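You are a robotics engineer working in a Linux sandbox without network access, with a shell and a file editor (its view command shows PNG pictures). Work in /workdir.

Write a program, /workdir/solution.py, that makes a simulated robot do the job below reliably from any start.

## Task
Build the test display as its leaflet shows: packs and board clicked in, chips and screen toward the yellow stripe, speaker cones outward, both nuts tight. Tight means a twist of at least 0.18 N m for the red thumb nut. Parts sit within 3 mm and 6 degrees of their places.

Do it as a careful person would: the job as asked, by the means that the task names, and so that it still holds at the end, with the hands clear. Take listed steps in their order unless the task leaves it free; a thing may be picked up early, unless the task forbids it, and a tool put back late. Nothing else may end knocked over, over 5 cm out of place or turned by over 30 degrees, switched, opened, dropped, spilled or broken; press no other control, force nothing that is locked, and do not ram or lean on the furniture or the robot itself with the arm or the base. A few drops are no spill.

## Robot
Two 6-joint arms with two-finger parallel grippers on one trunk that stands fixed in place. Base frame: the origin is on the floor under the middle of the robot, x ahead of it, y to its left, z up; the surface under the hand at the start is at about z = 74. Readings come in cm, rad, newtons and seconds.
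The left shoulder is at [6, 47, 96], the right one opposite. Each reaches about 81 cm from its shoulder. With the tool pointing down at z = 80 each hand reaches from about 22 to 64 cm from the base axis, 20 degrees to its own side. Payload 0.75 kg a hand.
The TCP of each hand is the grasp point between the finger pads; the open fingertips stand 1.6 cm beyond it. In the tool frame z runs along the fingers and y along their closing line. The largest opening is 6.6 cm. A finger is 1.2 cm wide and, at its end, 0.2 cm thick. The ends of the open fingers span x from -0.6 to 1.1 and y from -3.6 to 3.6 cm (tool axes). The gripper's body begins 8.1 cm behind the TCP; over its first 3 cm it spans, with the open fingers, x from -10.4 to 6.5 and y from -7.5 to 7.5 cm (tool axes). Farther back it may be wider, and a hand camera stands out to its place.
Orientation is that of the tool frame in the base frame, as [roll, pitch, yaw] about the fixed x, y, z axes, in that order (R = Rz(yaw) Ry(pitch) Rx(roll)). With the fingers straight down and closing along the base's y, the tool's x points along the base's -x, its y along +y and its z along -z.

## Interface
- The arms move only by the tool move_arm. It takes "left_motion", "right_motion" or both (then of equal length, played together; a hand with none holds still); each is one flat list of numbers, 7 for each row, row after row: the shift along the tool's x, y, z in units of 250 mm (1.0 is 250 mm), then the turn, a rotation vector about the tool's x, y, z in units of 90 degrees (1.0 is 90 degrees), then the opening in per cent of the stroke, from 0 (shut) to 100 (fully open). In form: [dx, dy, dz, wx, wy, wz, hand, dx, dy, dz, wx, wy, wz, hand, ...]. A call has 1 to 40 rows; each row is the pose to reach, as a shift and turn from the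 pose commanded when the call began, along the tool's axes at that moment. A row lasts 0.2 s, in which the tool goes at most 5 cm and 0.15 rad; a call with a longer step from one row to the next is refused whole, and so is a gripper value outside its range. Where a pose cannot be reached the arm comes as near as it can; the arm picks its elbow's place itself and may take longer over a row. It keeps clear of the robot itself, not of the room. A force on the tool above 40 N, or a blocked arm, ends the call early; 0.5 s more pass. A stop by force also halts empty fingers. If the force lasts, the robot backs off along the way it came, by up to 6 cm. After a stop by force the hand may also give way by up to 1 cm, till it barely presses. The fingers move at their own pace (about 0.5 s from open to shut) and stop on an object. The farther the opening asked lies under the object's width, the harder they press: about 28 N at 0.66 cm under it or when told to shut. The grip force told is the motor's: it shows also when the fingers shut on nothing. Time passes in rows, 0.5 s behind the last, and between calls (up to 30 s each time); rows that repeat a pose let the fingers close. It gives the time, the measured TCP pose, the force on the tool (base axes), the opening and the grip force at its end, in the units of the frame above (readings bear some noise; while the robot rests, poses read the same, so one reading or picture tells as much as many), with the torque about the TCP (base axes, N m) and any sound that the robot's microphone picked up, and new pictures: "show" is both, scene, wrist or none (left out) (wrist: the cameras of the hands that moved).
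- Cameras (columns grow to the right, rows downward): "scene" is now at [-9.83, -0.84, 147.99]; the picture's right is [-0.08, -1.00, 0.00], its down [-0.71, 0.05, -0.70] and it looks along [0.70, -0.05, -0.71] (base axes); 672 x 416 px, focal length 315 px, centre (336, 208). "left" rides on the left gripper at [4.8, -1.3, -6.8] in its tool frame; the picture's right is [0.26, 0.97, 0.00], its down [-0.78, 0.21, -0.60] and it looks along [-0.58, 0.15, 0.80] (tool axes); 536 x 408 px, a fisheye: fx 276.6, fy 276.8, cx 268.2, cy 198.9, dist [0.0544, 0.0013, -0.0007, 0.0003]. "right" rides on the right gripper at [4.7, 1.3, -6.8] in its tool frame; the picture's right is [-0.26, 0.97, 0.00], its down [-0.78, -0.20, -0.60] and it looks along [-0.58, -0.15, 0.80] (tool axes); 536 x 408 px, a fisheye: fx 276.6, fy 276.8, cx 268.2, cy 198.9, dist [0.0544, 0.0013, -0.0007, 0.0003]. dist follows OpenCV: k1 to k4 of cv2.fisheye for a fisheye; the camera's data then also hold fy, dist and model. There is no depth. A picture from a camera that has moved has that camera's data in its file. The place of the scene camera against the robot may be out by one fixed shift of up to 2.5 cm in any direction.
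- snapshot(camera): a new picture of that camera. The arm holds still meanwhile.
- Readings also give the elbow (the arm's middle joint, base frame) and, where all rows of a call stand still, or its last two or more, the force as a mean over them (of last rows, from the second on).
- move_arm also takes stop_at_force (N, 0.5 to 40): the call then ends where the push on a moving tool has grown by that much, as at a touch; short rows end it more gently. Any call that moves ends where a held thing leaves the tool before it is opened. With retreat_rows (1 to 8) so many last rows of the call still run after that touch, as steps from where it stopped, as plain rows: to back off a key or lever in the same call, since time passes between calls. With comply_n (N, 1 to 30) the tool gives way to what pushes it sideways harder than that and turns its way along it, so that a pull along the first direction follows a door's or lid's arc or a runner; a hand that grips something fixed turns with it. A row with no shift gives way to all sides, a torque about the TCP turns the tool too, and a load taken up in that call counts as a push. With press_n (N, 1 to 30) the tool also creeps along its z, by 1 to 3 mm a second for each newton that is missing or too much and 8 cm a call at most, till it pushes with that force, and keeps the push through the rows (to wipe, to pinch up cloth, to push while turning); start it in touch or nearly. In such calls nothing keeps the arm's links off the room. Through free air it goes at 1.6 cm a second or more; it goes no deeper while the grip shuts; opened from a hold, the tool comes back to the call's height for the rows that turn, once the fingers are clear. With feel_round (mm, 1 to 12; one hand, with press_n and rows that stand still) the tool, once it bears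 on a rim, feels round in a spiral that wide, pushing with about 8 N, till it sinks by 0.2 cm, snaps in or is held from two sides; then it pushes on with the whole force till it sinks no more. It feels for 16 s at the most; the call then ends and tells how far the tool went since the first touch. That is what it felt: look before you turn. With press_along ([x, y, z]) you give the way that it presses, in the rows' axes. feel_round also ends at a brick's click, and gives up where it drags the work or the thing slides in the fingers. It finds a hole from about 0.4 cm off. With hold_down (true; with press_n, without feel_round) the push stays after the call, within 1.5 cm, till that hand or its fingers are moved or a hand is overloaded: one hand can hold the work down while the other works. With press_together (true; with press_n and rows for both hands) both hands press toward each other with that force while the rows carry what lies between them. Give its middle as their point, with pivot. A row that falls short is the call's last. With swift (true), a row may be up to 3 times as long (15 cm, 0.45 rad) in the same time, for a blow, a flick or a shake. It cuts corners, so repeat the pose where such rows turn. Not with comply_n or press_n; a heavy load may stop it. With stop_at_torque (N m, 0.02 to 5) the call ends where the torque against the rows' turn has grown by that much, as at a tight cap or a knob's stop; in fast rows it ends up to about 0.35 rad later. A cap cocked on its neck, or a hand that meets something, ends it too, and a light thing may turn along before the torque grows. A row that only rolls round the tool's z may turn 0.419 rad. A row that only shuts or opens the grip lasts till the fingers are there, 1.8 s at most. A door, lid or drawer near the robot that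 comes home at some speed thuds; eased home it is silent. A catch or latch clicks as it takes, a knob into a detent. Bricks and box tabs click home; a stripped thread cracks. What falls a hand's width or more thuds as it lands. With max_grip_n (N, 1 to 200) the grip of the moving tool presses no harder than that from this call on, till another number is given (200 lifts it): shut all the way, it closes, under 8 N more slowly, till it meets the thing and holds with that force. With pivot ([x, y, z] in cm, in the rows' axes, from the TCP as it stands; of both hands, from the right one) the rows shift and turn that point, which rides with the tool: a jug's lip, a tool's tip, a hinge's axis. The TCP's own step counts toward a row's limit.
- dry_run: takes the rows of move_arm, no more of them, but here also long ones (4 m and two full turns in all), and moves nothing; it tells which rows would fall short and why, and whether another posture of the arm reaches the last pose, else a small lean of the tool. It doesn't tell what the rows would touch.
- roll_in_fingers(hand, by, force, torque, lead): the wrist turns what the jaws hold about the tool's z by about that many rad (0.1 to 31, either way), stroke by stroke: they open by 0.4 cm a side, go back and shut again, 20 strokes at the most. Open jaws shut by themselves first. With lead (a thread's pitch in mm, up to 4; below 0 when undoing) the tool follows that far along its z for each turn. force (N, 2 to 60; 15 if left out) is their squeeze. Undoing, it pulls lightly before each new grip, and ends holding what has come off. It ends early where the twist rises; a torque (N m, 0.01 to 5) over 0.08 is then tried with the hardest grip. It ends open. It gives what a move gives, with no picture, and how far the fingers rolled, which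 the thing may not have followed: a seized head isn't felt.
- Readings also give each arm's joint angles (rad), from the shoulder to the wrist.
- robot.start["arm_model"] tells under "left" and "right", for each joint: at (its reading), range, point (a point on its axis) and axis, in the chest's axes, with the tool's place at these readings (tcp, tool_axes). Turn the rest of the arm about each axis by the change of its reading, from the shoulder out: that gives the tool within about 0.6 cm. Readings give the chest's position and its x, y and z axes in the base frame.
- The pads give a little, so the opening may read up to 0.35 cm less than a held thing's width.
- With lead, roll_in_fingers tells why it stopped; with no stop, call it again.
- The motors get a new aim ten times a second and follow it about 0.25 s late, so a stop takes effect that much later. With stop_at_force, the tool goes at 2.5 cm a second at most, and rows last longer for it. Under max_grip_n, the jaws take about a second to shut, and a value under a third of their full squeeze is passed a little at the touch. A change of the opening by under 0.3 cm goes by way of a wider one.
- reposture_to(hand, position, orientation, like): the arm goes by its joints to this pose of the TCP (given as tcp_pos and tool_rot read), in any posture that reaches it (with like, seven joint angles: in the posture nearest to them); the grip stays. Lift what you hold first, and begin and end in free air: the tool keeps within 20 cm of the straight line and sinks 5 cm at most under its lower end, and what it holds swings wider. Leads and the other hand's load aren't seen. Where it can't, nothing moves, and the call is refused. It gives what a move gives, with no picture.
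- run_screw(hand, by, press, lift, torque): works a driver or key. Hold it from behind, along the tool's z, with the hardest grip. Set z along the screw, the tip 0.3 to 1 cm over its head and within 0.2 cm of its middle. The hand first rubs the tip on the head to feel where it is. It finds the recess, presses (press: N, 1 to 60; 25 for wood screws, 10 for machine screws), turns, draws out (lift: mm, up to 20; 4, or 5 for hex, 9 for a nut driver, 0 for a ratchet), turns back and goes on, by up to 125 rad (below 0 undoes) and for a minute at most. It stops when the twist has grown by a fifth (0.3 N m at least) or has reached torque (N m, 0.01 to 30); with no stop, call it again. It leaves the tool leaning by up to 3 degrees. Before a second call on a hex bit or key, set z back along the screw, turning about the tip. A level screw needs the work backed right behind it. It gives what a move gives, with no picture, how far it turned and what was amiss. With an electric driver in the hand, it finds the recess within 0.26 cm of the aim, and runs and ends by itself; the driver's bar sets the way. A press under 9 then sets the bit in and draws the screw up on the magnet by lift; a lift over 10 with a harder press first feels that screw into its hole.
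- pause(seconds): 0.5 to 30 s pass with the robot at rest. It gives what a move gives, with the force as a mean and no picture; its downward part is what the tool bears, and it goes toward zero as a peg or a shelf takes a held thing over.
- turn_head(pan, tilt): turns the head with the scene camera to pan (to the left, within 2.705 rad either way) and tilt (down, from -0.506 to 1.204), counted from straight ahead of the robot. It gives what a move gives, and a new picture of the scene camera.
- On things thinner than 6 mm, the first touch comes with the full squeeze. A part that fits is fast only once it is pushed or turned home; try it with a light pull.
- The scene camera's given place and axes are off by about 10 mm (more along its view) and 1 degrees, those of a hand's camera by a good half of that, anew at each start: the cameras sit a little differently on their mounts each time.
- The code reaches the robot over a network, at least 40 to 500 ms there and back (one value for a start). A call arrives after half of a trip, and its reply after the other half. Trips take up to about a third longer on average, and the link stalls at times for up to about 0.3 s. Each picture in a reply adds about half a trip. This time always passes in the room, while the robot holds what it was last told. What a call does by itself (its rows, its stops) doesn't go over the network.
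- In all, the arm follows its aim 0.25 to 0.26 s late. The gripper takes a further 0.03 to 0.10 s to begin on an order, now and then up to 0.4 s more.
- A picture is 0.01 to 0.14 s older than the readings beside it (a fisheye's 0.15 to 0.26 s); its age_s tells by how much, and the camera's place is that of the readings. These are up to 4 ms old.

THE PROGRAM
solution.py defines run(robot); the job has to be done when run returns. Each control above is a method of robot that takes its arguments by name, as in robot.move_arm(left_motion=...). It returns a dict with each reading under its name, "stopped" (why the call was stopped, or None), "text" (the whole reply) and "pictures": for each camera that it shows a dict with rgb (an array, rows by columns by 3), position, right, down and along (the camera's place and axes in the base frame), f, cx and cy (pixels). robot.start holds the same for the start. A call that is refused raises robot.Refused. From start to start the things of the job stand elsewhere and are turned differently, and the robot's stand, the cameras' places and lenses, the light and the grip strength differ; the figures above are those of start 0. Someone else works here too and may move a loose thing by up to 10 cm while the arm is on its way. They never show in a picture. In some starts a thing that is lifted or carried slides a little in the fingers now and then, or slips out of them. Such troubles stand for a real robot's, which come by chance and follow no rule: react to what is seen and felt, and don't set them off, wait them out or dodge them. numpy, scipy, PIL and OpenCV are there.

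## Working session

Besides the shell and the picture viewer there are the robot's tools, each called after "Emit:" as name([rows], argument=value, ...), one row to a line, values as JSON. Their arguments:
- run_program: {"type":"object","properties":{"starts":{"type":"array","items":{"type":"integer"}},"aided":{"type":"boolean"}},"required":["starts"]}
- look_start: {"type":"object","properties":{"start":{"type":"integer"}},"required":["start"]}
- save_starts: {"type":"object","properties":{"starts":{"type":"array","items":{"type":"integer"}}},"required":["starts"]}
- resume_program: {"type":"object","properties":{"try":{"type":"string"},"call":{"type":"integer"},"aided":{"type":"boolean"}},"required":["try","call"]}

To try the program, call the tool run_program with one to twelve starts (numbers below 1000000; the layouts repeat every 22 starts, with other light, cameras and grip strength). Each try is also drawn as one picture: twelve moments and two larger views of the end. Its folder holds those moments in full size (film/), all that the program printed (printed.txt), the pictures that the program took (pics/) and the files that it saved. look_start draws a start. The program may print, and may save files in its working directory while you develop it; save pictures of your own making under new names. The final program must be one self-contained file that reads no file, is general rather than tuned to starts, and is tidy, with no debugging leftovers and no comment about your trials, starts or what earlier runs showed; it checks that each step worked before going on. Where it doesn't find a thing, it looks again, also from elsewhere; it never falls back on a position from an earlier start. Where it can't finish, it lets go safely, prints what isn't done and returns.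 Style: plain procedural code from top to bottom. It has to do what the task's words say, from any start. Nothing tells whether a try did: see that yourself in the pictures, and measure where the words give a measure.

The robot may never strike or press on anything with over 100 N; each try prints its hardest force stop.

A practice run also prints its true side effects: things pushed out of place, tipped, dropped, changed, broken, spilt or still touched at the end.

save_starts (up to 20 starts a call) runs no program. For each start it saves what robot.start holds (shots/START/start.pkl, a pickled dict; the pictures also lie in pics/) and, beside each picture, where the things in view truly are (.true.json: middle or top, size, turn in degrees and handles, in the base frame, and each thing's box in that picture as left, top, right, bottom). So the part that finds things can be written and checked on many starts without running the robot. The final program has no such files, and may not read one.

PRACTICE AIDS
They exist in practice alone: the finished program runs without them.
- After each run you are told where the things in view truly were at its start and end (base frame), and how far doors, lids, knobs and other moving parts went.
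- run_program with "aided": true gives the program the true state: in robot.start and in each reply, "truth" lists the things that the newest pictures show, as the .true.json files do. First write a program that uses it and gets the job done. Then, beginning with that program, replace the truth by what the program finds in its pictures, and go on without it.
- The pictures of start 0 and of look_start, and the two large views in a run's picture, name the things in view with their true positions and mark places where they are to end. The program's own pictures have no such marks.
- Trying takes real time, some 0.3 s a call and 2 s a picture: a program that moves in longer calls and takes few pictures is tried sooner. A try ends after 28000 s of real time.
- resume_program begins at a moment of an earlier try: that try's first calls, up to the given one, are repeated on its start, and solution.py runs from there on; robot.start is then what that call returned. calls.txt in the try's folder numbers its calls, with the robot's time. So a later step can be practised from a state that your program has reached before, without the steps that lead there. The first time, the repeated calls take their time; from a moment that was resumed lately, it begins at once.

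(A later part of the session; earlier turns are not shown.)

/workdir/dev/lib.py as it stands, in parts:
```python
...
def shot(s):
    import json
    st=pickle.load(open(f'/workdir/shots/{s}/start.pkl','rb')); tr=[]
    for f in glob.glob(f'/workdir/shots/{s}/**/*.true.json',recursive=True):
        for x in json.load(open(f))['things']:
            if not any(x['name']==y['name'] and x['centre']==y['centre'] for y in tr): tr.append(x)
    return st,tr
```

```bash
cd /workdir && cat src/g_motion.py src/h_plan.py src/i_look.py
```

```text
# ----------------------------------------------------------------------------------------------
# Motion. Each joint trails its command by a sag and by a play that depends on its last direction
# ----------------------------------------------------------------------------------------------
STIFFNESS = np.array([68.0, 240.0, 230.0, 23.0, 50.0, 10.0])  # N m per rad


def order(job, name, **arguments):
    """Calls the robot and takes over its readings."""
    reply = getattr(job.robot, name)(**arguments)
    for arm in job.arms.values():
        if arm.name + "_tcp_pos" in reply:
            note_posture(job, arm, inverse(arm.name, read_pose(reply, arm.name)))
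            arm.width = reply[arm.name + "_gripper_width"]
    return reply


def trailing(q, play):
    """How far each joint rests beyond its command."""
    load = 6.35 * np.sin(q[1] + ELBOW_BEND) + 3.85 * np.sin(q[1] + q[2])
    sag = np.array([0, 2.5 * load, 7, 0, 0, 0])
    slack = np.array([0.3 * load, 4.8 + 1.12 * load, 5, 1.8, 1, 2.2])
    return (sag - slack * play) * 1e-3


def follow(job, arm, joints, loads=None, hold=0, **options):
    """Runs through the joint positions, one row each or more; gives the last reply.

    With loads (joint torques, one for each position) the tool is meant to bear on something."""
    def command(q):
        return forward(arm.name, q - trailing(q, play))[0]

    play, last = arm.play, arm.aim - arm.load / STIFFNESS
    path = [(command(arm.aim), play, arm.aim, arm.load)]
    for q, load in zip(joints, np.zeros((len(joints), 6)) if loads is None else loads):
        play, last = np.clip(play + (q - last) / 0.0012, -1, 1), q
        start, goal = path[-1][0], command(q + load / STIFFNESS)
        step = gap(start, goal)
        count = int(max(norm(step[:3]) / 4.5, norm(step[3:]) / 0.14)) + 1
        path += [(blend(start, goal, (k + 1) / count), play, q + load / STIFFNESS, load) for k in range(count)]
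    path += path[-1:] * hold
    for first in range(0, len(path) - 1, 40):
        origin, rows = inv(path[first][0]), []
        for T, arm.play, arm.aim, arm.load in path[first + 1:first + 41]:
            rows += [*(origin @ T)[:3, 3] / 25, *rotvec(origin @ T) / (np.pi / 2), arm.opening]
        reply = order(job, "move_arm", **{arm.name + "_motion": [float(v) for v in rows]}, **options)
        if reply["stopped"]:
            arm.play, arm.load = np.zeros(6), np.zeros(6)
            arm.aim = arm.q + trailing(arm.q, arm.play)
            return reply
    if loads is None:
        arm.aim = arm.aim + (arm.q - arm.aim) * np.clip(0.55 + norm(path[-1][2] - path[0][2]) * 2, 0, 1)
    return reply


def line(arm, start, goals, step=1.5):
    """Joint positions along straight lines through the goals."""
    joints = []
    for goal in goals:
        way = gap(start, goal)
        count = int(max(norm(way[:3]) / step, norm(way[3:]) / 0.08)) + 1
        joints += [joints_for(arm, blend(start, goal, (k + 1) / count)) for k in range(count)]
        start = goal
    return joints


def glide(job, arm, *goals, step=1.5, hold=0):
    return follow(job, arm, line(arm, tool_of(arm), goals, step), hold=hold)


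def levers(arm, q, point):
    """How a point that rides with the tool moves with each joint."""
    _, points, axes = forward(arm.name, q + arm.errors[:6])
    return np.vstack([np.cross(axes, point - arm.errors[6:9] - points).T, axes.T])


def load_for(arm, q, point, force):
    return levers(arm, q, point)[:3].T @ force / 100


def fine_step(arm, q, point, move, twist=0.0):
    """A small shift of a point and turn about the vertical, by the joints that have the least play."""
    ways, joints = ([0, 1, 2, 5], [0, 1, 4, 5]) if move[2] else ([0, 1, 5], [0, 4, 5])
    step = np.zeros(6)
    step[joints] = np.linalg.solve(levers(arm, q, point)[np.ix_(ways, joints)], np.r_[move, 0, 0, twist][ways])
    return step


def settle(job, arm, goal, point=PAD, tolerance=0.1, height=0.2, tries=4):
    """Corrects the tool's place till a point of it is near its goal, sideways and in height."""
    for attempt in range(tries + 1):
        T = tool_of(arm)
        off, twist = apply(goal, point) - apply(T, point), gap(T, goal)[3:]
        size = max(norm(off[:2]) / tolerance, abs(off[2]) / height, norm(twist[:2]) / (1.0 * DEG), abs(twist[2]) / (0.5 * DEG))
        trace("settle", attempt, off * 10, twist / DEG)
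        if size < 1 + 0.15 * attempt or attempt == tries:
            return size < 3
        wanted = fine_step(arm, arm.q, apply(T, point), off * [1, 1, abs(off[2]) > 0.7 * height], twist[2])
        if norm(off[:2]) > 0.4 or norm(twist[:2]) > 0.9 * DEG:
            wanted = joints_for(arm, goal) - arm.q
        if follow(job, arm, [arm.aim + wanted * 0.45, arm.aim + wanted * 0.9], hold=1)["stopped"]:
            return False


def travel_path(job, arm, q):
    """A path by the joints, arched as high as it takes to clear the things."""
    ends = tool_of(arm), tool_at(arm, q)
    count = int(max(norm(gap(*ends)[:3]) / 3.2, np.abs(q - arm.q).max() / 0.11)) + 3
    share = np.linspace(0, 1, count + 1)
    share = share - np.sin(2 * np.pi * share) / (2 * np.pi) * 0.6
    width = max(arm.width, arm.opening * 0.066)

    def room(joints):
        T = tool_at(arm, joints)
        bodies = [hand_thing(arm, T, width)] + ([thing("part", arm.held.shape, T @ arm.grip)] if arm.held else [])
        return min(room_for(job, body, far=2.0, arm=arm) for body in bodies)

    needed, best = min(room(arm.q), room(q), 1.5) - 0.05, None
    for arch in (0, 0.05, 0.1, 0.17, 0.25, 0.35):
        path = [arm.q + (q - arm.q) * s for s in share[1:]]
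        if arch:
            lift = np.array([0, -arch, 0, 0, 0, 0])
            steps = np.linspace(0, 1, int(arch / 0.05) + 2)[1:]
            path = ([arm.q + lift * s for s in steps] + [p + lift for p in path] + [q + lift * (1 - s) for s in steps])
        least = min(room(p) for p in path)
        if least >= needed:
            return path
        if best is None or least > best[0]:
            best = least, path
    return best[1]


def travel(job, arm, goal, opening=None):
    if opening is not None:
        arm.opening = opening
    return follow(job, arm, travel_path(job, arm, joints_for(arm, goal)), hold=1)


def set_fingers(job, arm, width, rows=3, **options):
    arm.opening = float(np.clip(width / 0.066, 0, 100))
    return order(job, "move_arm", **{arm.name + "_motion": [0, 0, 0, 0, 0, 0, arm.opening] * rows}, **options)


# ----------------------------------------------------------------------------------------------
# Planning: which hand takes a part how, so that it can also put it in
# ----------------------------------------------------------------------------------------------
# ways: (turn of the tool about the part in degrees, width gripped); depth: of the fingertips under the top;
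# turns: how many seatings look the same; draw: lift out of its holder; drop: way down into its seat;
# wiggle: degrees. For those that go in corner first, each along x and y: foot: half size; lean: degrees;
# inset: of the low corner as it dips in; pull: newtons that draw it into the seat's corner
def kind_of(ways, depth, turns, draw, drop, wiggle, foot=None, lean=(0, 0), inset=(0, 0), pull=(0, 0)):
    return Record(ways=ways, depth=depth, turns=turns, draw=draw, drop=drop, wiggle=wiggle,
                  foot=foot and np.array(foot), lean=np.array(lean), inset=np.array(inset), pull=np.array(pull))


def across(width):
    return [(90, width), (270, width)]


KINDS = {
    "pack": kind_of(across(2.0) + [(0, 3.8), (180, 3.8)], 2.8, 2, 1.5, 0.5, 1.5, (1.0, 1.9), (9, 5), (0.22, 0.25), (1.2, 1.2)),
    "board": kind_of(across(0.12), 1.3, 1, 1.8, 0.68, 1.5, (0.06, 2.95), (6, 4), (0.18, 0.25), (1.6, 0.8)),
    "post": kind_of([(a, 2.0) for a in range(0, 360, 90)], 2.8, 4, 3.0, 10.4, 3.0),
    "speaker": kind_of(across(0.5), 1.6, 1, 1.8, 8.0, 1.5, (0.26, 2.45), (9, 4), (0.18, 0.15), (1.3, 1.0)),
    "wall": kind_of(across(0.5), 1.5, 2, 1.8, 8.0, 0.8, (0.26, 6.23), (9, 2), (0.18, 0.15), (1.3, 1.0)),
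    "screen": kind_of(across(0.5), 1.6, 1, 1.8, 8.0, 0.8, (0.26, 6.25), (9, 2), (0.18, 0.15), (1.3, 1.0)),
    "lid": kind_of(across(1.3), 1.4, 2, 1.5, 1.9, 0.5),
    "nut": kind_of([(a, 2.6) for a in range(0, 360, 30)], 1.0, 12, 1.5, 1.5, 0.0),
}
# in the leaflet's order: name, kind, place on the base, turn in degrees
SEATS = ([(f"{side} pack", "pack", (1.1, y, 1.2), 0) for side, y in (("left", 2.6), ("right", -2.6))]
         + [("driver board", "board", (-1.4, 0, 1.7), 0)]
         + [(f"{'back' if x > 0 else 'front'} {'left' if y > 0 else 'right'} post", "post", (x, y, 1.2), 0) for x, y in RODS]
         + [("left speaker", "speaker", (0, 6.8, 1.7), -90), ("right speaker", "speaker", (0, -6.8, 1.7), 90),
            ("back wall", "wall", (3, 0, 1.7), 0), ("screen", "screen", (-3, 0, 1.7), 0), ("lid", "lid", (0, 0, 9.7), 0),
            ("front left nut", "nut", (-3, 6.8, 10.1), 0), ("back right nut", "nut", (3, -6.8, 10.1), 0)])
TILTS = np.array([0, 7, -7, 14, -14, 21, -21, 28, -28, 35, -35, 42, -42, 50, -50]) * DEG


def tool_pose(point, yaw, tilt):
    """The tool with its pads at the point, pointing down but for a tilt about its closing line."""
    return pose(point, rot(EZ * yaw) @ rot(EY * -tilt) @ DOWN) @ pose(-PAD)


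def corner_pose(kind, corner, depth, inward, leaning, twist=0.0):
    """A part's pose in its seat's frame, leaning on a low corner that lies so deep under the seat's rim."""
    foot, (about_y, about_x) = np.r_[kind.foot * corner, 0], kind.lean * corner * leaning
    place = foot + np.r_[-kind.inset * corner * inward, kind.drop - depth]
    return pose(place, rot(np.array([-about_x, about_y, twist]) * DEG)) @ pose(-foot)


def grips_of(part):
    """The ways to hold an upright part: the tool's pose in the part's frame."""
    kind = KINDS[part.name]
    point = (0, 0, part.shape.high[2] - kind.depth + 0.55)
    return [Record(T=tool_pose(point, yaw * DEG, tilt), width=width, cost=(tilt / (22 * DEG)) ** 2 + 0.3 * (width > 3))
            for yaw, width in kind.ways for tilt in TILTS]


def reach_cost(arm, grip, T, rise):
    return max(strain(arm, T @ grip.T), strain(arm, shift(z=rise) @ T @ grip.T))


def room_cost(job, arm, grip, T, part, spare):
    """The cost of the tightest spot for the hand, opened by the spare, at a part at pose T."""
    room = room_for(job, hand_thing(arm, T @ grip.T, grip.width + spare), [part], 1.0)
    return np.inf if room < 0.08 else (max(0.7 - room, 0) / 0.25) ** 2


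def seatings(kind, seat):
    return [seat @ turn(EZ, 2 * np.pi * k / KINDS[kind].turns) for k in range(KINDS[kind].turns)]


def best_move(job, part, start, goals, arms, draw, drop):
    """The cheapest way for one hand to take the part at start and bring it to one of the goals, or None."""
    options, best = [], None
    for arm in arms:
        for grip in grips_of(part):
            cost = grip.cost + reach_cost(arm, grip, start, draw)
            if cost < np.inf:
                options += [Record(arm=arm, grip=grip, goal=goal, cost=cost + reach_cost(arm, grip, goal, drop + 0.8))
                            for goal in goals]
    for option in sorted(options, key=lambda o: o.cost):
        if option.cost >= (best.cost if best else np.inf):
            break
        option.cost += room_cost(job, option.arm, option.grip, start, part, 1.0)
        option.cost += room_cost(job, option.arm, option.grip, option.goal, part, 0.4)
        if option.cost < (best.cost if best else np.inf):
            best = option
    return best


# ----------------------------------------------------------------------------------------------
# Looking with the hands' cameras
# ----------------------------------------------------------------------------------------------
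BACKDROP = shape([box((-50, 50), (-50, 50), (30, 31), GREY, False), box((-31, -30), (-50, 50), (-50, 50), GREY, False)])


def place_view(job, view):
    arm, other = view.arm, other_arm(job, view.arm)
    view.T = tool_of(arm) @ mount_of(arm)
    view.hands = [thing("fingers", form, tool_of(arm)) for form in finger_shapes(round(arm.width, 2))]
    view.hands.append(hand_thing(other, tool_of(other), other.width))


def take_view(job, arm):
    view = make_view(order(job, "snapshot", camera=arm.name)["pictures"][arm.name])
    view.arm = arm
    place_view(job, view)
    return view


def in_the_way(job, view, wanted):
    return [t for t in job.things if not among(t, wanted)] + view.hands + [view.table]


def fit_in(job, view, wanted, ways, pivot, riders=(), search=4):
    result = fit(view, wanted, in_the_way(job, view, wanted), ways, pivot, riders, search)
    show(job, view, wanted, result)
    return result


def learn_mount(job, view):
    """Refines the camera's mount from the outline of the empty fingers."""
    response, ways = doubt_in_view(job, view.arm, view.arm)
    tips, behind = view.hands[0], thing("backdrop", BACKDROP, tool_of(view.arm))
    result = fit(view, [tips], [behind], ways, tips.T[:3, 3], search=6)
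    trace("mount", view.arm.name, result.score, result.count, ways @ result.values * [10, 10, 10, 57, 57, 57])
    if result.score > 0.55:
        learn(job, response, ways, result, 60)
    place_view(job, view)


def measure(job, view, item, least=0.42):
    """Learns from where the base, or the part being worked on, shows in a view; tells whether it was seen."""
    response, ways = doubt_in_view(job, view.arm, item)
    wanted, riders = [item], []
    if item is job.base:
        wanted += [t for t in job.seated.values() if t.name != "post"]
        riders = [t for t in job.things if not among(t, wanted) and not holder_of(job, t)] + [view.table]
    starts = [t.T for t in wanted + riders]
    result = fit_in(job, view, wanted, ways, item.T[:3, 3], riders, 6 if norm(ways[:3]) > 0.4 else 3)
    for t, T in zip(wanted + riders, starts):
        t.T = T
    seen = result.score > least and result.count > (100 if item is job.base else 15)
    trace("measure", item.name, view.arm.name, result.score, int(result.count), ways @ result.values * [10, 10, 10, 57, 57, 57], "" if seen else "UNSEEN")
    if seen:
        learn(job, response, ways, result, 120 if item is job.base else 25)
        place_view(job, view)
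    return seen


def viewpoint(arm, target, distance, swing, dip):
    """The tool's pose with the camera looking at the target, from the shoulder's side but for the swing."""
    azimuth = np.arctan2(*(target - SHOULDER[arm.name])[1::-1]) + swing * DEG * SIDE[arm.name]
    along = rot(EZ * azimuth) @ rot(EY * dip * DEG) @ EX
    right = rot(EZ * azimuth) @ EY
    return pose(target - along * distance, np.column_stack([right, np.cross(along, right), along])) @ inv(mount_of(arm))


def look_from(job, arm, target, distance, swing, dip, avoid=(), margin=2.5):
    """Brings the camera to the free viewpoint that comes nearest to the wish; tells whether there was one."""
    wishes = itertools.product((0, 3, 6, 10, 15), (0, 15, -15, 30, -30), (0, 8, -8, 16, -16, 25))
    for further, aside, steeper in sorted(wishes, key=lambda w: (w[0] / 5) ** 2 + (w[1] / 20) ** 2 + (w[2] / 10) ** 2):
        T = viewpoint(arm, np.asarray(target, float), distance + further, swing + aside, min(dip + steeper, 88))
        hand = hand_thing(arm, T, 6.6)
        if strain(arm, T) < 3 and room_for(job, hand, arm=arm) >= margin \
                and all(distance_between(hand, other, 4.0) >= 4.0 for other in avoid):
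            travel(job, arm, T, 100)
            return True
    return False


def park(job, arm):
    s = SIDE[arm.name]
    travel(job, arm, tool_pose((24, -s * 36, 103), s * 25 * DEG, 10 * DEG), 100)


def calibrate(job, arm):
    """Learns the arm's errors from views of the base; tells whether enough of them were good."""
    good = 0
    for distance, swing, dip in ((32, -25, 50), (27, 25, 65), (27, 0, 35), (25, -45, 65), (28, 40, 45), (30, -10, 60)):
        if good < 4 and look_from(job, arm, apply(job.base.T, (0, 0, 5)), distance, swing, dip):
            view = take_view(job, arm)
            if good < 2:
                learn_mount(job, view)
            good += measure(job, view, job.base)
    return good >= 3
```

```bash
cd /workdir && cat src/j_find.py src/k_skills.py; cat dev/shim.py; cat dev/exp4.py; cat build.py; cat dev/lib.py
```

```text
# ----------------------------------------------------------------------------------------------
# Finding things
# ----------------------------------------------------------------------------------------------
MAIN_COLOUR = {"pack": BLUE, "nut": RED, "speaker": RED, "wall": TEAL, "board": GREEN, "lid": YELLOW, "screen": NAVY,
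               "post": ALU}


def group_of(job, carrier):
    return [carrier] + [t for t in job.things if t.home is carrier]


def search_table(job, view, group, known):
    """Puts a flat thing, with what stands in it, where it fits the scene picture best; gives the fit's score."""
    level, rated, best = group[0].T[2, 3], [], (0.0, group[0].T)
    for y in (-30, 0, 30):
        grid = np.array(list(itertools.product(np.arange(-22, 22.1), np.arange(-15, 15), [0])))
        centre = np.array([43, y, level])
        grid = grid[[all(box_distance(apply(inv(t.T), [centre + p]) * [1, 1, 0], t.shape) > 3 for t in known) for p in grid]]
        for yaw in np.arange(0, 360, 9) * DEG if len(grid) else ():
            carry_along(group, pose(centre, rot(EZ * yaw)))
            scores = sweep(view, group, [view.table], grid, 2.0)
            rated.append((scores.max(), pose(centre + grid[scores.argmax()], rot(EZ * yaw))))
    for _, T in sorted(rated, key=lambda r: -r[0])[:8]:
        carry_along(group, T)
        score = fit(view, group, known + [view.table], freedom([0.7, 0.7, 0], [0, 0, 4]), T[:3, 3]).score
        best = max(best, (score, group[0].T), key=lambda r: r[0])
    carry_along(group, best[1])
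    trace("scene", group[0].name, best[0], best[1][:2, 3], heading(best[1]) / DEG)
    return best[0]


def colour_mask(view, colour):
    """The pixels of about this hue and not much paler."""
    seen, wanted = cv2.GaussianBlur(view.rgb, (0, 0), 1.0) @ OPPONENT, np.array(colour) @ OPPONENT
    tint, wanted = seen[..., 1:] / (seen[..., :1] + 25), wanted[1:] / (wanted[0] + 25)
    if norm(wanted) < 0.1:
        return (np.linalg.norm(tint, axis=2) < 0.1) & (seen[..., 0] > 100)
    return (unit(tint) @ unit(wanted) > 0.93) & (tint @ unit(wanted) > 0.36 * norm(wanted))


def resting_poses(kind):
    """The turns in which a part may have come to rest, each at the height of its middle over the table."""
    form = SHAPES[kind]
    tips = {"pack": range(0, 91, 15), "nut": (0, 22, 45, 68, 90), "post": (0, 90)}.get(kind, (0, 90, -90))
    turns = [(EY * tip, 360 if tip else 360 // KINDS[kind].turns) for tip in tips] + [(EX * 90, 360)] * (kind == "pack")
    poses = []
    for tip, span in turns:
        for yaw in range(0, span, 30 if kind == "nut" else 15):
            R = rot(EZ * yaw * DEG) @ rot(tip * DEG)
            poses.append(pose(EZ * (TABLE_TOP + 0.4 - ((form.outline - form.middle) @ R[2]).min()), R))
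    return poses


def overlap(job, view, part, mask):
    """How well the part's main colour would fill the mask's patch where it is: from 0 to 1."""
    outline = project(view, apply(part.T, part.shape.outline))
    low, high = np.maximum(outline.min(0) - 8, 0), np.minimum(outline.max(0) + 8, np.array(mask.shape[::-1]) - 1)
    pixels = np.stack(np.meshgrid(*(np.linspace(a, b, 36) for a, b in zip(low, high))), -1).reshape(-1, 2)
    _, owner, colour, _ = cast(view.T[:3, 3], rays_of(view, pixels), [part] + in_the_way(job, view, [part]))
    same = (colour == MAIN_COLOUR[part.name]).all(1)
    shown, seen = same & (owner == 0), (pixel_values(np.float32(mask), pixels)[:, 0] > 0.5) & (~same | (owner == 0))
    return (shown & seen).sum() / max((shown | seen).sum(), 1)


def search_loose(job, view, kind, around, reach):
    """The likeliest poses of a loose part within reach of a place, the best first."""
    mask, part = colour_mask(view, MAIN_COLOUR[kind]), thing(kind, SHAPES[kind], None)
    others = in_the_way(job, view, [])
    pixels = np.argwhere(mask[::3, ::3])[:, ::-1] * 3
    spots = on_level(view, pixels, TABLE_TOP + 2)
    pixels = pixels[(np.linalg.norm(spots[:, :2] - around[:2], axis=1) < reach) & (spots[:, 0] < job.back + 3)]
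    pixels = pixels[~(cast(view.T[:3, 3], rays_of(view, pixels), others)[2] == MAIN_COLOUR[kind]).all(1)]
    patch = cv2.connectedComponents(np.uint8(mask))[1][pixels[:, 1], pixels[:, 0]]
    sizes, found = np.bincount(patch, minlength=1), []
    for index in [i for i in np.argsort(-sizes)[:4] if sizes[i] > 15]:
        inside, rated = pixels[patch == index][::sizes[index] // 150 + 1], []
        for T in resting_poses(kind):
            places = on_level(view, inside, T[2, 3])
            part.T = pose(places.mean(0), T[:3, :3]) @ pose(-part.shape.middle)
            scores = sweep(view, [part], others, places - places.mean(0), 3.0)
            part.T = pose(places[scores.argmax()] - places.mean(0)) @ part.T
            rated.append((scores.max(), part.T))
        for _, part.T in sorted(rated, key=lambda r: -r[0])[:8]:
            ways = freedom(0.4, 9)
            result = fit(view, [part], others, ways, middle(part))
            found.append(Record(T=part.T, ways=ways @ np.linalg.cholesky(result.spread * 0.9 + np.eye(6) * 0.1),
                                score=result.score * overlap(job, view, part, mask)))
    return sorted(found, key=lambda f: -f.score)


def confirm_loose(job, view, kind, found):
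    """Rates the poses again in a view from another side; gives the best part and its score."""
    mask, rated = colour_mask(view, MAIN_COLOUR[kind]), []
    for one in found:
        part = thing(kind, SHAPES[kind], one.T)
        score = fit_in(job, view, [part], one.ways * 1.5, middle(part)).score
        rated.append((part, (score * overlap(job, view, part, mask) * one.score) ** 0.5))
    return max(rated, key=lambda r: r[1])


# ----------------------------------------------------------------------------------------------
# Taking a part
# ----------------------------------------------------------------------------------------------
def doubt_grip(job, arm, slide, pivot):
    """The pads centre a part and square it; it may only have slid along them and turned between them."""
    attend(job, arm.held, freedom([slide, 0.015, slide], [0.35, pivot, 0.25]), PAD)


def take(job, part, move):
    arm, grip, kind = move.arm, move.grip, KINDS[part.name]
    travel(job, arm, shift(z=kind.depth + 2.5) @ part.T @ grip.T, 100)
    attend(job, part, freedom([0.4, 0.4, 0.08], [0.5, 3 if part.name == "board" else 0.5, 2], part.T))
    view = take_view(job, arm)
    measure(job, view, job.base)
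    if not measure(job, view, part, 0.35):
        return False
    arm.opening = (grip.width + 1.2) / 0.066
    glide(job, arm, shift(z=kind.depth + 0.6) @ part.T @ grip.T, step=0.6, hold=1)
    settle(job, arm, shift(z=kind.depth + 0.6) @ part.T @ grip.T, tolerance=0.2, height=0.4)
    glide(job, arm, part.T @ grip.T, step=0.6)
    settle(job, arm, part.T @ grip.T, tolerance=0.12, height=0.15)
    set_fingers(job, arm, 0, 4)
    planned, actual = inv(grip.T), inv(tool_of(arm)) @ part.T
    trace("gripped", arm.width, gap(planned, actual) * [10, 10, 10, 57, 57, 57])
    arm.held, arm.grip = part, nudge(planned, gap(planned, actual) * [1, 0, 1, 0, 1, 0])
    glide(job, arm, shift(z=kind.draw + 0.5) @ tool_of(arm), step=0.6)
    trace("lifted", arm.width)
    return True


def check_held(job, arm, slide, pivot):
    """Measures the base and the held part with both hands' cameras; tells whether the part was seen."""
    doubt_grip(job, arm, slide, pivot)
    watched = take_view(job, other_arm(job, arm))
    measure(job, watched, job.base)
    measure(job, take_view(job, arm), job.base)
    place_view(job, watched)
    return measure(job, watched, arm.held, 0.38)


def let_go(job, arm, width, rise):
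    set_fingers(job, arm, width + 0.7)
    arm.held = None
    glide(job, arm, shift(z=rise) @ tool_of(arm), step=0.7)


# ----------------------------------------------------------------------------------------------
# Putting a part in
# ----------------------------------------------------------------------------------------------
def bear(job, arm, point, steps):
    """Leads the held part through steps of (pose, force at a point of it, small slide), a row for each."""
    joints, loads = [], []
    for T, force, slide in steps:
        q, at = joints_for(arm, T @ inv(arm.grip)), apply(T, point)
        joints.append(q + fine_step(arm, q, at, slide + np.zeros(3)))
        loads.append(load_for(arm, q, at, force + np.zeros(3)))
    return follow(job, arm, joints, loads, hold=1)


def shares(count):
    return np.linspace(0, 1, count + 1)[1:]


def off_seat(part, goal, point=(0, 0, 0)):
    """How far a point of the part is from its seat, in the seat's axes."""
    return apply(inv(goal) @ part.T, point) - point


def hover(job, arm, place, point):
    """Holds the part at a place on the base, measuring until it is known to be there."""
    slide, pivot = 0.25, 3.0
    for attempt in range(3):
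        settle(job, arm, job.base.T @ place @ inv(arm.grip), apply(arm.grip, point), 0.3, 0.4)
        before = arm.grip
        if not check_held(job, arm, slide, pivot):
            slide, pivot = 0.7, 9.0
            continue
        trace("hover", attempt, off_seat(arm.held, job.base.T @ place, point) * 10, "grip", gap(before, arm.grip) * [10, 10, 10, 57, 57, 57])
        slide, pivot = 0.1, 1.0
        if norm(off_seat(arm.held, job.base.T @ place, point)) < 0.7 and norm(gap(before, arm.grip)[3:]) < 3 * DEG:
            return settle(job, arm, job.base.T @ place @ inv(arm.grip), apply(arm.grip, point), 0.08, 0.2)
    return False


def enter_by_corner(job, arm, seat, corner):
    """Dips the low corner of the leaning part in, draws it into the seat's corner and stands the part up there."""
    part, kind = arm.held, KINDS[arm.held.name]
    foot, inset = np.r_[kind.foot * corner, 0], np.r_[kind.inset * corner, 0]

    def at(depth, inward, leaning, twist=0.0):
        return job.base.T @ seat @ corner_pose(kind, corner, depth, inward, leaning, twist)

    def note(tag):
        trace(tag, off_seat(part, job.base.T @ seat, foot) * 10 * np.r_[corner, 1] - [0, 0, kind.drop * 10], gap(job.base.T @ seat, part.T)[3:] / DEG, arm.width)

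    if not hover(job, arm, seat @ corner_pose(kind, corner, -0.5, 1, 1), foot):
        return False
    note("hovering")
    axes = (job.base.T @ seat)[:3, :3]
    pull, slide = axes @ np.r_[kind.pull * corner, 0], axes @ inset
    bear(job, arm, foot, [(at(-0.5 + 0.75 * s, 1, 1), 0, 0) for s in shares(5)])
    note("touched")
    bear(job, arm, foot, [(at(0.25 + 0.25 * s, 1, 1), pull * s, slide * min(2 * s, 1)) for s in shares(10)])
    note("drawn")
    bear(job, arm, foot, [(at(0.5, 1 - s, 1 - s), pull * (1 - 0.3 * s) - EZ * s, slide * (1 - s)) for s in shares(10)])
    note("upright")
    deep = min(kind.drop, 1.2)
    bear(job, arm, foot, [(at(0.5 + (deep - 0.5) * s, 0, 0, kind.wiggle * np.sin(4 * np.pi * s)),
                           pull * 0.7 * (1 - s) - EZ * (1 + 2 * s * (deep == kind.drop)), 0) for s in shares(12)])
    note("sunk")
    return off_seat(part, job.base.T @ seat)[2] < kind.drop - deep + 0.28


def enter_on_rods(job, arm, seat):
    """Lowers the part over the rods' pointed ends."""
    part, kind = arm.held, KINDS[arm.held.name]
    if not hover(job, arm, seat @ shift(z=kind.drop + 0.3), np.zeros(3)):
        return False
    trace("hovering", off_seat(part, job.base.T @ seat) * 10 - [0, 0, kind.drop * 10], gap(job.base.T @ seat, part.T)[3:] / DEG)
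    bear(job, arm, np.zeros(3), [(job.base.T @ seat @ shift(z=kind.drop + 0.3 - 1.1 * s), 0, 0) for s in shares(8)])
    trace("sunk", off_seat(part, job.base.T @ seat) * 10 - [0, 0, kind.drop * 10], gap(job.base.T @ seat, part.T)[3:] / DEG)
    return off_seat(part, job.base.T @ seat)[2] < kind.drop - 0.45


def slide_home(job, arm, seat):
    """Lowers the part along its guides, stage by stage; tells whether it got to the bottom."""
    part, goal, stuck = arm.held, job.base.T @ seat, 0
    while stuck < 3:
        height = off_seat(part, goal)[2]
        low = max(height - 2.8, 0)
        wiggle = KINDS[part.name].wiggle * stuck
        bear(job, arm, np.zeros(3), [(goal @ pose((0, 0, height + (low - height) * s), rot(EZ * wiggle * DEG * np.sin(4 * np.pi * s))),
                                      -EZ * 2.5 * s * (low == 0), 0) for s in shares(12 if stuck else 7)])
        trace("slid", off_seat(part, goal) * 10, gap(goal, part.T)[3:] / DEG, arm.width)
        if low == 0 and off_seat(part, goal)[2] < 0.27:
            return True
        stuck += off_seat(part, goal)[2] > low + (0.8 if low else 0)
    return False


def click_home(job, arm, seat):
    """Presses ever harder till the part is heard to snap in."""
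    goal, last = job.base.T @ seat, 3.0
    for force in (8.0, 13.0, 18.0, 24.0, 30.0):
        reply = bear(job, arm, np.zeros(3), [(goal, -EZ * (last + (force - last) * s), 0) for s in shares(3)])
        trace("pressed", force, off_seat(arm.held, goal) * 10, gap(goal, arm.held.T)[3:] / DEG, arm.width, reply[arm.name + "_ft_force"], "heard" in reply["text"])
        last = force
        if "snap" in reply["text"] or reply["stopped"]:
            break
    bear(job, arm, np.zeros(3), [(goal, -EZ * last * (1 - s), 0) for s in shares(3)])
    return "snap" in reply["text"]


# ======================= DEV SHIM =======================
import os, pickle, time, json, sys
np.set_printoptions(precision=2, suppress=True, linewidth=220)
DEV = Record(calls=0, clock=0.0, shown=0, t0=time.time(), pic=None, start=int(os.getcwd().split('start')[-1].split('_')[0]) if 'start' in os.getcwd() else -1, quiet=False, truth={})
def fmt(a):
    if isinstance(a, (float, np.floating)): return '%.2f' % a
    if isinstance(a, np.ndarray): return '[' + ' '.join('%.2f' % x if abs(x) < 10 else '%.1f' % x for x in a.ravel()) + ']'
    return str(a)
def trace(*a):
    with open('trace.txt', 'a') as f: print('%d %.0fs' % (DEV.calls, DEV.clock), *[fmt(x) for x in a], file=f)
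def show(job, view, wanted, result):
    if DEV.quiet: return
    os.makedirs('fits', exist_ok=True); DEV.shown += 1
    m = getattr(result, 'marks', None); px = np.zeros((0, 2)); q = np.zeros(0)
    if m is not None:
        F = np.array([i.T for i in wanted])[m.owner]; px = project(view, np.einsum('nij,nj->ni', F[:, :3, :3], m.local) + F[:, :3, 3]); q = result.quality
    name = 'fits/%04d_%04d_%s.pkl' % (DEV.calls, DEV.shown, wanted[0].name)
    pickle.dump(dict(px=px.astype(np.float32), q=q.astype(np.float32), score=result.score, count=result.count, T=view.T, pic=getattr(view, 'file', None), centre=project(view, apply(wanted[0].T, wanted[0].shape.middle)),
                     wanted=[(t.name, t.T) for t in wanted], arm=getattr(getattr(view, 'arm', None), 'name', 'scene'), widths={h: a.width for h, a in job.arms.items()}), open(name, 'wb'))
_make_view = make_view
def make_view(picture):
    view = _make_view(picture); view.file = picture.get('file'); return view
def _wrap(robot):
    def method(name):
        def go(**kw):
            reply = getattr(robot, name)(**kw)
            DEV.calls += 1; DEV.clock = reply.get('clock', DEV.clock)
            for cam, p in reply.get('pictures', {}).items():
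                os.makedirs('fits', exist_ok=True); p['file'] = os.path.abspath('fits/pic_%04d_%s.pkl' % (DEV.calls, cam)); pickle.dump(p, open(p['file'], 'wb'))
            if 'truth' in reply: DEV.truth = reply['truth']
            odd = {k: v for k, v in kw.items() if not k.endswith('_motion')}
            with open('log.txt', 'a') as f: f.write('#%d %s %s rows=%s\n%s\n' % (DEV.calls, name, odd, [len(v) // 7 for k, v in kw.items() if k.endswith('_motion')], reply['text']))
            if reply.get('stopped'): trace('STOPPED', reply['stopped'])
            for l in reply['text'].splitlines():
                if 'heard' in l: trace(l)
            return reply
        return go
    return Record(start=robot.start, Refused=robot.Refused, **{n: method(n) for n in 'move_arm snapshot dry_run roll_in_fingers reposture_to pause turn_head'.split()})
def dump_job(job, path):
    robot, job.robot = job.robot, None; keep = [(t, t.shape) for t in job.things if t.name in SHAPES]
    for t, _ in keep: t.shape = None
    pickle.dump((job, DEV.calls), open(path, 'wb')); job.robot = robot
    for t, s in keep: t.shape = s
_take_view = take_view
def take_view(job, arm):
    view = _take_view(job, arm); dump_job(job, 'fits/job_%04d.pkl' % DEV.calls); return view
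def checkpoint(job, label):
    dump_job(job, 'state_%04d.pkl' % DEV.calls)
    trace('CHECKPOINT', label, 'real %.0f cpu %.0f' % (time.time() - DEV.t0, time.process_time()))
def restore(path, robot):
    job, DEV.calls = pickle.load(open(path, 'rb')); job.robot = robot
    for t in job.things: t.shape = SHAPES.get(t.name, t.shape)
    return job
NAMES = {'screen panel': 'screen', 'back wall': 'wall', 'display lid': 'lid', 'slotted post': 'post', 'speaker plate': 'speaker', 'driver board': 'board', 'battery pack': 'pack', 'red thumb nut': 'nut', 'display base': 'base', 'post board': 'tray', 'panel rack': 'rack'}
def true_things(tr):
    out = []
    for x in tr:
        n = NAMES.get(x['name'])
        if n:
            c = x['centre']; T = pose([c[0], c[1], c[2] - x['size'][2] / 2 if n not in ('tray', 'rack', 'base') else 74], rot(EZ * (x['yaw'] + 90) * DEG))
            out.append(thing(n, SHAPES[n], T @ (shift(x=-.32) if n == 'speaker' else shift(x=.1) if n == 'board' else np.eye(4)))); out[-1].tilt = x['tilt']
    return out
def seed(s):
    import glob
    tr = []
    for f in glob.glob(f'/workdir/shots/{s % 22}/**/*.true.json', recursive=True):
        for x in json.load(open(f))['things']:
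            if not any(x['name'] == y['name'] and x['centre'] == y['centre'] for y in tr): tr.append(x)
    T = true_things(tr); get = lambda n: [t for t in T if t.name == n]
    def add(n, P): T.append(thing(n, SHAPES[n], pose(np.r_[P[:2, 3], 74], P[:3, :3]))); T[-1].tilt = 0
    if not get('base'): add('base', pose({8: (40.5, .5, 74), 21: (40.5, 10.5, 74)}[s % 22]))
    if not get('rack'): add('rack', get('screen')[0].T @ shift(10.5))
    if not get('tray'): add('tray', pose(np.mean([t.T[:3, 3] for t in get('post')], 0), get('post')[0].T[:3, :3]) @ shift(-7.75))
    return T
RESUME=None; ONLY=None; UNTIL=99
def put(job, arm, part, move):
    kind=KINDS[part.name]; seat=inv(job.base.T)@move.goal
    corner=np.sign((SHOULDER[arm.name]-move.goal[:3,3])@move.goal[:3,:2])
    above=seat@(shift(z=kind.drop+.3) if kind.foot is None else corner_pose(kind,corner,-.5,1,1))
    travel(job, arm, shift(z=1.2)@job.base.T@above@inv(arm.grip))
    for attempt in range(4):
        glide(job, arm, job.base.T@above@inv(arm.grip), step=0.5,hold=1)
        ok=enter_on_rods(job,arm,seat) if kind.foot is None else enter_by_corner(job,arm,seat,corner)
        jostle_base(job,.1,.6)
        if ok: ok=click_home(job,arm,seat) if kind.drop<1 else slide_home(job,arm,seat)
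        trace('ATTEMPT',part.name,attempt,ok)
        check_held(job,arm,.1,1.5); trace('seen',off_seat(part,job.base.T@seat)*10,gap(job.base.T@seat,part.T)[3:]/DEG)
        if ok or attempt==3: break
        glide(job,arm,shift(z=kind.drop+1.2-off_seat(part,job.base.T@seat)[2])@tool_of(arm),step=.5)
    let_go(job, arm, move.grip.width, kind.depth+2.5)
    part.T=job.base.T@seat; attend(job,part,freedom(.15,1.)); jostle_base(job,.05,.3)
    view=take_view(job, other_arm(job,arm)); measure(job,view,job.base); measure(job,view,part,.35)
    trace('RELEASED',off_seat(part,job.base.T@seat)*10,gap(job.base.T@seat,part.T)[3:]/DEG,'base',job.base.T[:2,3],heading(job.base.T)/DEG)
    part.T=job.base.T@seat; job.part=None
    return attempt if ok else 'FAIL'
def run(robot):
    robot=_wrap(robot); res=[]
    if RESUME: job=restore(RESUME,robot)
    else:
        job=make_job(robot)
        for arm in job.arms.values(): park(job,arm)
        job.things=seed(DEV.start); job.base=[t for t in job.things if t.name=='base'][0]; job.back=job.base.T[0,3]+22
        for arm in job.arms.values():
            trace('calibrated',calibrate(job,arm)); park(job,arm)
        checkpoint(job,'calibrated')
    only=ONLY(DEV.start) if ONLY else None
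    for k,(label,kind,p,yaw) in enumerate(SEATS):
        if label in job.seated or (only and k not in only): continue
        seat=job.base.T@pose(p,rot(EZ*yaw*DEG)); K=KINDS[kind]
        c=[(best_move(job,t,t.T,seatings(kind,seat),job.arms.values(),K.draw+1,K.drop),t) for t in job.things if t.name==kind and t.tilt<10 and not any(t is d for d in job.seated.values())]
        c=[x for x in c if x[0]]
        if not c: trace('SKIP',label); continue
        move,part=min(c,key=lambda x:x[0].cost); arm=move.arm; watcher=other_arm(job,arm)
        trace('PART',label,arm.name,'tilt',np.arccos(-move.grip.T[2,2])/DEG,'cost',move.cost)
        avoid=[hand_thing(arm,shift(z=z)@T@move.grip.T,6.6) for T in(part.T,move.goal) for z in(0,5,K.drop+2)]
        entry=apply(move.goal,(0,0,K.drop*.8+2)); y=(move.goal@move.grip.T)[:3,1]; d=entry-SHOULDER[watcher.name]
        swing=np.clip(wrap(np.arctan2(y[1],y[0])-np.arctan2(d[1],d[0]),np.pi)/DEG*SIDE[watcher.name],-30,25)
        if not look_from(job,watcher,entry,22,swing,30,avoid): trace('no watch'); park(job,watcher)
        if not take(job,part,move): trace('NOT TAKEN'); continue
        res.append((label,put(job,arm,part,move)))
        job.seated[label]=part; checkpoint(job,label)
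    print(res)
#!/usr/bin/env python3
"""build.py final | build.py dev/expN.py"""
import sys,glob,re
src=''.join(open(f).read() for f in sorted(glob.glob('/workdir/src/[a-z]_*.py')))
if sys.argv[1]=='final':
    src=''.join(l for l in src.splitlines(True) if not re.match(r'\s*(trace|show|checkpoint)\(',l))
else:
    src+=open('/workdir/dev/shim.py').read()+'\n'+open(sys.argv[1]).read()
    if len(sys.argv)>2: src+='\n'+'\n'.join(sys.argv[2:])+'\n'
compile(src,'solution.py','exec'); open('/workdir/solution.py','w').write(src); print(len(src.splitlines()),'lines')
import sys,glob,pickle,time,os
os.environ.setdefault('OPENBLAS_NUM_THREADS','1')
import numpy as np
np.set_printoptions(precision=2,suppress=True,linewidth=200)
_src=''.join(open(f).read() for f in sorted(glob.glob('/workdir/src/[a-z]_*.py')))
open('/tmp/_all.py','w').write(_src)
exec(compile(_src,'/tmp/_all.py','exec'))
def trace(*a): print(*a)
def overlay(view,wanted,others,scale=2,crop=None,gamma=.75,res=None,flip=True,spacing=3.):
    im=(255*(view.rgb/255)**gamma).astype(np.uint8)[...,::-1]
    im=cv2.resize(im,None,fx=scale,fy=scale,interpolation=cv2.INTER_CUBIC)
    m=res.marks if res is not None and hasattr(res,'marks') else edge_marks(view,wanted,others,spacing)
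    if len(m.owner):
        F=np.array([i.T for i in wanted])[m.owner]; P=np.einsum('nij,nj->ni',F[:,:3,:3],m.local)+F[:,:3,3]
        px=(project(view,P)+.5)*scale-.5
        for i,p in enumerate(px):
            c=(0,255,0) if res is None or not hasattr(res,'quality') or res.quality[i]>.4 else (255,0,255)
            cv2.circle(im,tuple(int(x) for x in np.rint(p*16)),int(16*.4*min(scale,2.5)) ,c,-1,cv2.LINE_AA,4)
    if crop is not None:
        c,(w,h)=crop; c=(project(view,np.array(c))*scale)
        im=cv2.getRectSubPix(im,(w,h),(float(round(c[0])),float(round(c[1]))))
    return cv2.rotate(im,cv2.ROTATE_180) if flip and view.dist is not None else im
def tile(ims,cols,out='/workdir/v/m.png',labels=None):
    h=max(i.shape[0] for i in ims); w=max(i.shape[1] for i in ims)
    ims=[cv2.copyMakeBorder(i,0,h-i.shape[0],0,w-i.shape[1],0) for i in ims]
    if labels:
        for im,l in zip(ims,labels):
            cv2.putText(im,str(l),(4,14),0,.45,(0,0,0),3); cv2.putText(im,str(l),(4,14),0,.45,(0,255,255),1)
    while len(ims)%cols: ims.append(ims[0]*0)
    cv2.imwrite(out,np.vstack([np.hstack(ims[i:i+cols]) for i in range(0,len(ims),cols)]))
def rectify(view,T,us,vs,res=40):
    # plane x,y of T
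    U,V=np.meshgrid(np.arange(us[0],us[1],1/res),np.arange(vs[0],vs[1],1/res))
    P=apply(T,np.stack([U,V,0*U],-1))
    return cv2.remap(view.rgb,project(view,P).astype(np.float32),None,cv2.INTER_CUBIC)
def shot(s):
    import json
    st=pickle.load(open(f'/workdir/shots/{s}/start.pkl','rb')); tr=[]
    for f in glob.glob(f'/workdir/shots/{s}/**/*.true.json',recursive=True):
        for x in json.load(open(f))['things']:
            if not any(x['name']==y['name'] and x['centre']==y['centre'] for y in tr): tr.append(x)
    return st,tr
```

View /workdir/start0/pics/000_scene.png

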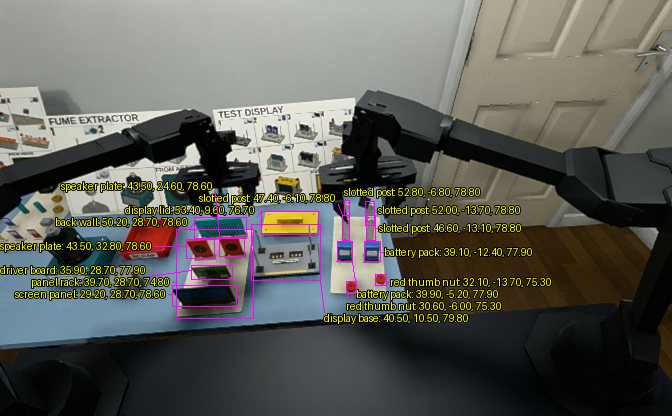

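```bash
cd /workdir && cat > dev/t18.py <<'E'
exec(open('/workdir/dev/lib.py').read())
for s in range(22):
    st,tr=shot(s)
    def f(x): return '(%.0f,%.0f,%.1f y%.0f t%.0f)'%(*x['centre'],x['yaw']+90,x['tilt'])
    out=[]
    for n,k in (('display base','B'),('panel rack','R'),('post board','T'),('display lid','L'),('battery pack','P'),('red thumb nut','N')):
        out.append(k+' '+' '.join(f(x) for x in tr if x['name']==n))
    print(s,' '.join(out))
E
python3 dev/t18.py; cat dev/t17.py; cat fv.py; ls dev runs
```

```text
0 B (40,10,79.8 y0 t0) R (40,29,74.8 y0 t0) T  L (53,10,76.7 y-4 t0) P (40,-5,77.9 y-6 t0) (39,-12,77.9 y-6 t0) N (31,-6,75.3 y-75 t0) (32,-14,75.3 y-67 t0)
1 B (40,0,79.8 y0 t0) R  T (47,-20,75.2 y2 t0) L (56,-2,76.7 y-23 t0) P (44,-17,77.9 y2 t0) (45,-24,77.9 y2 t0) N (38,-19,75.3 y77 t0) (39,-26,75.3 y-49 t0)
2 B (40,0,79.8 y0 t0) R (41,19,74.8 y-2 t0) T  L (56,0,76.7 y12 t0) P (46,-16,77.9 y5 t0) (46,-23,77.9 y5 t0) N (39,-15,75.3 y192 t0) (39,-24,75.3 y185 t0)
3 B (40,-10,79.8 y0 t0) R  T (46,-29,75.2 y1 t0) L (53,-10,76.7 y-6 t0) P (36,-23,75.6 y186 t90) (43,-33,77.9 y1 t0) N (36,-26,75.3 y181 t0) (36,-33,75.3 y181 t0)
4 B (46,6,79.8 y0 t0) R (50,26,74.8 y8 t0) T  L (60,6,76.7 y-3 t0) P (43,-10,77.9 y7 t0) (47,-12,77.9 y197 t0) N (36,-11,75.3 y187 t0) (35,-17,75.3 y-34 t0)
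5 B (40,0,79.8 y0 t0) R  T (44,-19,75.2 y7 t0) L (56,1,76.7 y8 t0) P (41,-16,77.9 y7 t0) (46,-23,77.9 y194 t0) N (34,-16,75.3 y187 t0) (42,-24,75.7 y-62 t47)
6 B (40,6,79.8 y0 t0) R (40,28,74.8 y-1 t0) T  L (54,5,76.7 y20 t0) P (51,-14,77.9 y-11 t0) (47,-18,77.9 y1 t0) N (40,-11,75.3 y181 t0) (42,-17,75.3 y-77 t0)
7 B (40,0,79.8 y0 t0) R  T (40,-20,75.2 y4 t0) L (54,-2,76.7 y-11 t0) P (40,-22,77.9 y3 t0) (32,-25,75.6 y218 t90) N (29,-20,75.3 y97 t0) (34,-16,75.4 y251 t3)
8 B  R (41,19,74.8 y0 t0) T (48,-18,75.2 y-1 t0) L (53,0,76.7 y13 t0) P (49,-14,77.9 y159 t0) (42,-16,77.9 y1 t0) N (47,-19,75.6 y30 t29) (38,-22,75.3 y179 t0)
9 B (36,-4,79.8 y0 t0) R  T (39,-24,75.2 y-5 t0) L (51,-4,76.7 y12 t0) P (39,-19,77.9 y162 t0) (32,-17,77.9 y256 t0) N (29,-22,75.3 y192 t0) (29,-26,75.3 y175 t0)
10 B (46,-4,79.8 y0 t0) R  T (51,-23,75.2 y-5 t0) L (59,-5,76.7 y5 t0) P (40,-28,77.9 y227 t0) (48,-27,77.9 y-5 t0) N (44,-19,75.3 y247 t0) (52,-25,75.3 y85 t0)
11 B (36,-4,79.8 y0 t0) R (41,17,74.8 y-5 t0) T  L (52,-6,76.7 y8 t0) P (42,-20,77.9 y1 t0) (42,-28,77.9 y1 t0) N (33,-22,75.3 y75 t0) (38,-29,75.3 y199 t0)
12 B (36,0,79.8 y0 t0) R (40,24,74.8 y0 t0) T  L (51,5,76.7 y-1 t0) P (39,-16,77.9 y-5 t0) (32,-19,75.6 y182 t90) N (32,-15,75.3 y175 t0) (29,-26,75.1 y140 t49)
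13 B (36,-4,79.8 y0 t0) R  T (39,-23,75.2 y-4 t0) L (49,-4,76.7 y3 t0) P (36,-19,77.9 y-4 t0) (30,-24,75.6 y-33 t90) N (30,-19,75.3 y176 t0) (39,-28,75.3 y35 t0)
14 B (36,6,79.8 y0 t0) R (42,25,74.8 y-3 t0) T  L (51,3,76.7 y-5 t0) P (40,-12,77.9 y-2 t0) (44,-18,77.7 y169 t42) N (33,-14,75.3 y193 t0) (33,-18,75.3 y178 t0)
15 B (40,0,79.8 y0 t0) R (40,22,74.8 y-3 t0) T  L (54,-0,76.7 y5 t0) P (43,-20,75.6 y126 t90) (38,-24,77.9 y1 t0) N (31,-17,75.3 y181 t0) (31,-24,75.3 y181 t0)
16 B (46,-10,79.8 y0 t0) R  T (45,-30,75.2 y-4 t0) L (59,-9,76.7 y-15 t0) P (41,-27,78.5 y236 t0) (45,-33,77.9 y175 t0) N (36,-27,75.3 y-69 t0) (39,-33,75.3 y-48 t0)
17 B (40,-10,79.8 y0 t0) R  T (49,-28,75.2 y-4 t0) L (52,-9,76.7 y-4 t0) P (51,-26,77.8 y14 t37) (50,-34,77.5 y180 t48) N (40,-24,75.3 y176 t0) (40,-29,75.3 y-83 t0)
18 B (36,-14,79.8 y0 t0) R (40,6,74.8 y1 t0) T  L (47,-15,76.7 y-3 t0) P (30,-33,76.4 y44 t75) (32,-37,77.9 y-9 t0) N (28,-29,75.3 y175 t0) (27,-36,75.4 y175 t3)
19 B (40,0,79.8 y0 t0) R (42,19,74.8 y-1 t0) T  L (53,0,76.7 y10 t0) P (45,-15,77.9 y-7 t0) (48,-13,77.9 y173 t0) N (41,-15,75.3 y268 t0) (39,-20,75.3 y146 t0)
20 B (40,-4,79.8 y0 t0) R (39,15,74.8 y6 t0) T  L (54,-6,76.7 y0 t0) P (30,-28,77.9 y204 t0) (37,-28,77.9 y5 t0) N (33,-22,75.3 y83 t0) (40,-26,75.3 y183 t0)
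21 B  R (45,32,74.8 y-9 t0) T (40,-8,75.2 y5 t0) L (53,12,76.7 y-1 t0) P (40,-4,77.9 y3 t0) (38,-12,77.9 y5 t0) N (31,-6,75.3 y15 t0) (31,-12,75.3 y185 t0)
exec(open('/workdir/dev/lib.py').read())
sh=open('/workdir/dev/shim.py').read(); exec(sh[sh.index('NAMES ='):].replace('def seed','import json\ndef seed'))
def trace(*a): pass
t0=time.time()
for s in map(int,sys.argv[1:]):
    st,tr=shot(s); view=make_view(st['pictures']['scene']); true=seed(s); job=Record(things=[]); known=[]; out=[]
    for name,z in(('base',0),('rack',0),('tray',0),('lid',LID_LEVEL)):
        c=thing(name,SHAPES[name],shift(z=74+z)); g=[c]+[thing(n,SHAPES[n],c.T@shift(x,y,STOCK_LEVEL),c) for n,x,y in STOCK.get(name,[])]
        sc=search_table(job,view,g,known); known+=g; t=[x for x in true if x.name==name][0]; e=gap(t.T,c.T)
        out.append('%s %.2f (%4.1f %4.1f %4.0f)'%(name,sc,e[0],e[1],e[5]/DEG))
    print(s,' '.join(out),'%.0f'%(time.time()-t0),flush=True)
#!/usr/bin/env python3
"""fv.py RUN cols scale crop(0|px) sel...   sel = call number or glob on the fit's name; -n no marks"""
import sys,glob,pickle,cv2,numpy as np,os
args=[a for a in sys.argv[1:] if a!='-n']; marks='-n' not in sys.argv
run,cols,scale,crop=args[0],int(args[1]),float(args[2]),int(args[3]); ims=[]
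for sel in args[4:]:
    if ':' in sel: run,sel=sel.split(':')
    d0=sorted(glob.glob(f'/workdir/runs/{run}*'))[0] if not os.path.isdir(f'/workdir/runs/{run}') else f'/workdir/runs/{run}'
    if sel[0]=='p': files=sorted(glob.glob(f'{d0}/fits/pic_{int(sel[1:]):04d}_*'))
    else:
        n,_,k=sel.partition('_'); files=sorted(glob.glob(f'{d0}/fits/{int(n):04d}_*{k}*.pkl' if n.isdigit() else f'{d0}/fits/[0-9]*{sel}*.pkl'))
        if n.isdigit(): files=files[-1:]
    for f in files:
        d=pickle.load(open(f,'rb')); p=d if 'rgb' in d else pickle.load(open(d['pic'],'rb'))
        im=cv2.resize((255*(p['rgb']/255)**.75).astype(np.uint8)[...,::-1],None,fx=scale,fy=scale,interpolation=cv2.INTER_CUBIC if scale>=1 else cv2.INTER_AREA)
        if marks:
            for px,q in zip(d.get('px',[]),d.get('q',[])): cv2.circle(im,tuple(int(x) for x in np.rint(((px+.5)*scale-.5)*16)),int(16*.4*min(scale,2.2)),(0,255,0) if q>.4 else (255,0,255),-1,cv2.LINE_AA,4)
        if crop: im=cv2.getRectSubPix(im,(crop,crop),tuple(float(round(x*scale)) for x in d.get('centre',(268,150))))
        if p.get('dist') is not None: im=cv2.rotate(im,cv2.ROTATE_180)
        l=os.path.basename(d0)[4:].replace('start','s')+' '+os.path.basename(f)[:-4]+(' %.2f %d'%(d['score'],d['count']) if 'score' in d else '')
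        cv2.putText(im,l,(4,14),0,.45,(0,0,0),3); cv2.putText(im,l,(4,14),0,.45,(0,255,255),1); ims.append(im)
h=max(i.shape[0] for i in ims); w=max(i.shape[1] for i in ims)
ims=[cv2.copyMakeBorder(i,0,h-i.shape[0],0,w-i.shape[1],0) for i in ims]
while len(ims)%cols: ims.append(ims[0]*0)
cv2.imwrite('/workdir/v/m.png',np.vstack([np.hstack(ims[i:i+cols]) for i in range(0,len(ims),cols)])); print(len(ims),'tiles')
dev:
__pycache__
ba.py
baseposes.pkl
cal_005_start1.pkl
cal_005_start11.pkl
cal_005_start2.pkl
cal_006_start12.pkl
cal_006_start14.pkl
cal_006_start17.pkl
cal_006_start18.pkl
cal_006_start3.pkl
data.py
exp1.py
exp2.py
exp3.py
exp4.py
fr.pkl
lib.py
pm.py
rec.py
shim.py
t1.py
t10.py
t11.py
t12.py
t13.py
t14.py
t15.py
t16.py
t17.py
t18.py
t2.py
t3.py
t4.py
t5.py
t6.py
t7.py
t8.py
t9.py

runs:
003_start0
004_start0
005_start1
005_start11
005_start2
006_start12
006_start14
006_start17
006_start18
006_start3
007_start1
007_start2
008_start1
008_start2
009_start1
009_start2
009_start3
009_start4
010_start1
010_start10
010_start2
010_start4
011_start1
011_start11
011_start2
011_start9
```

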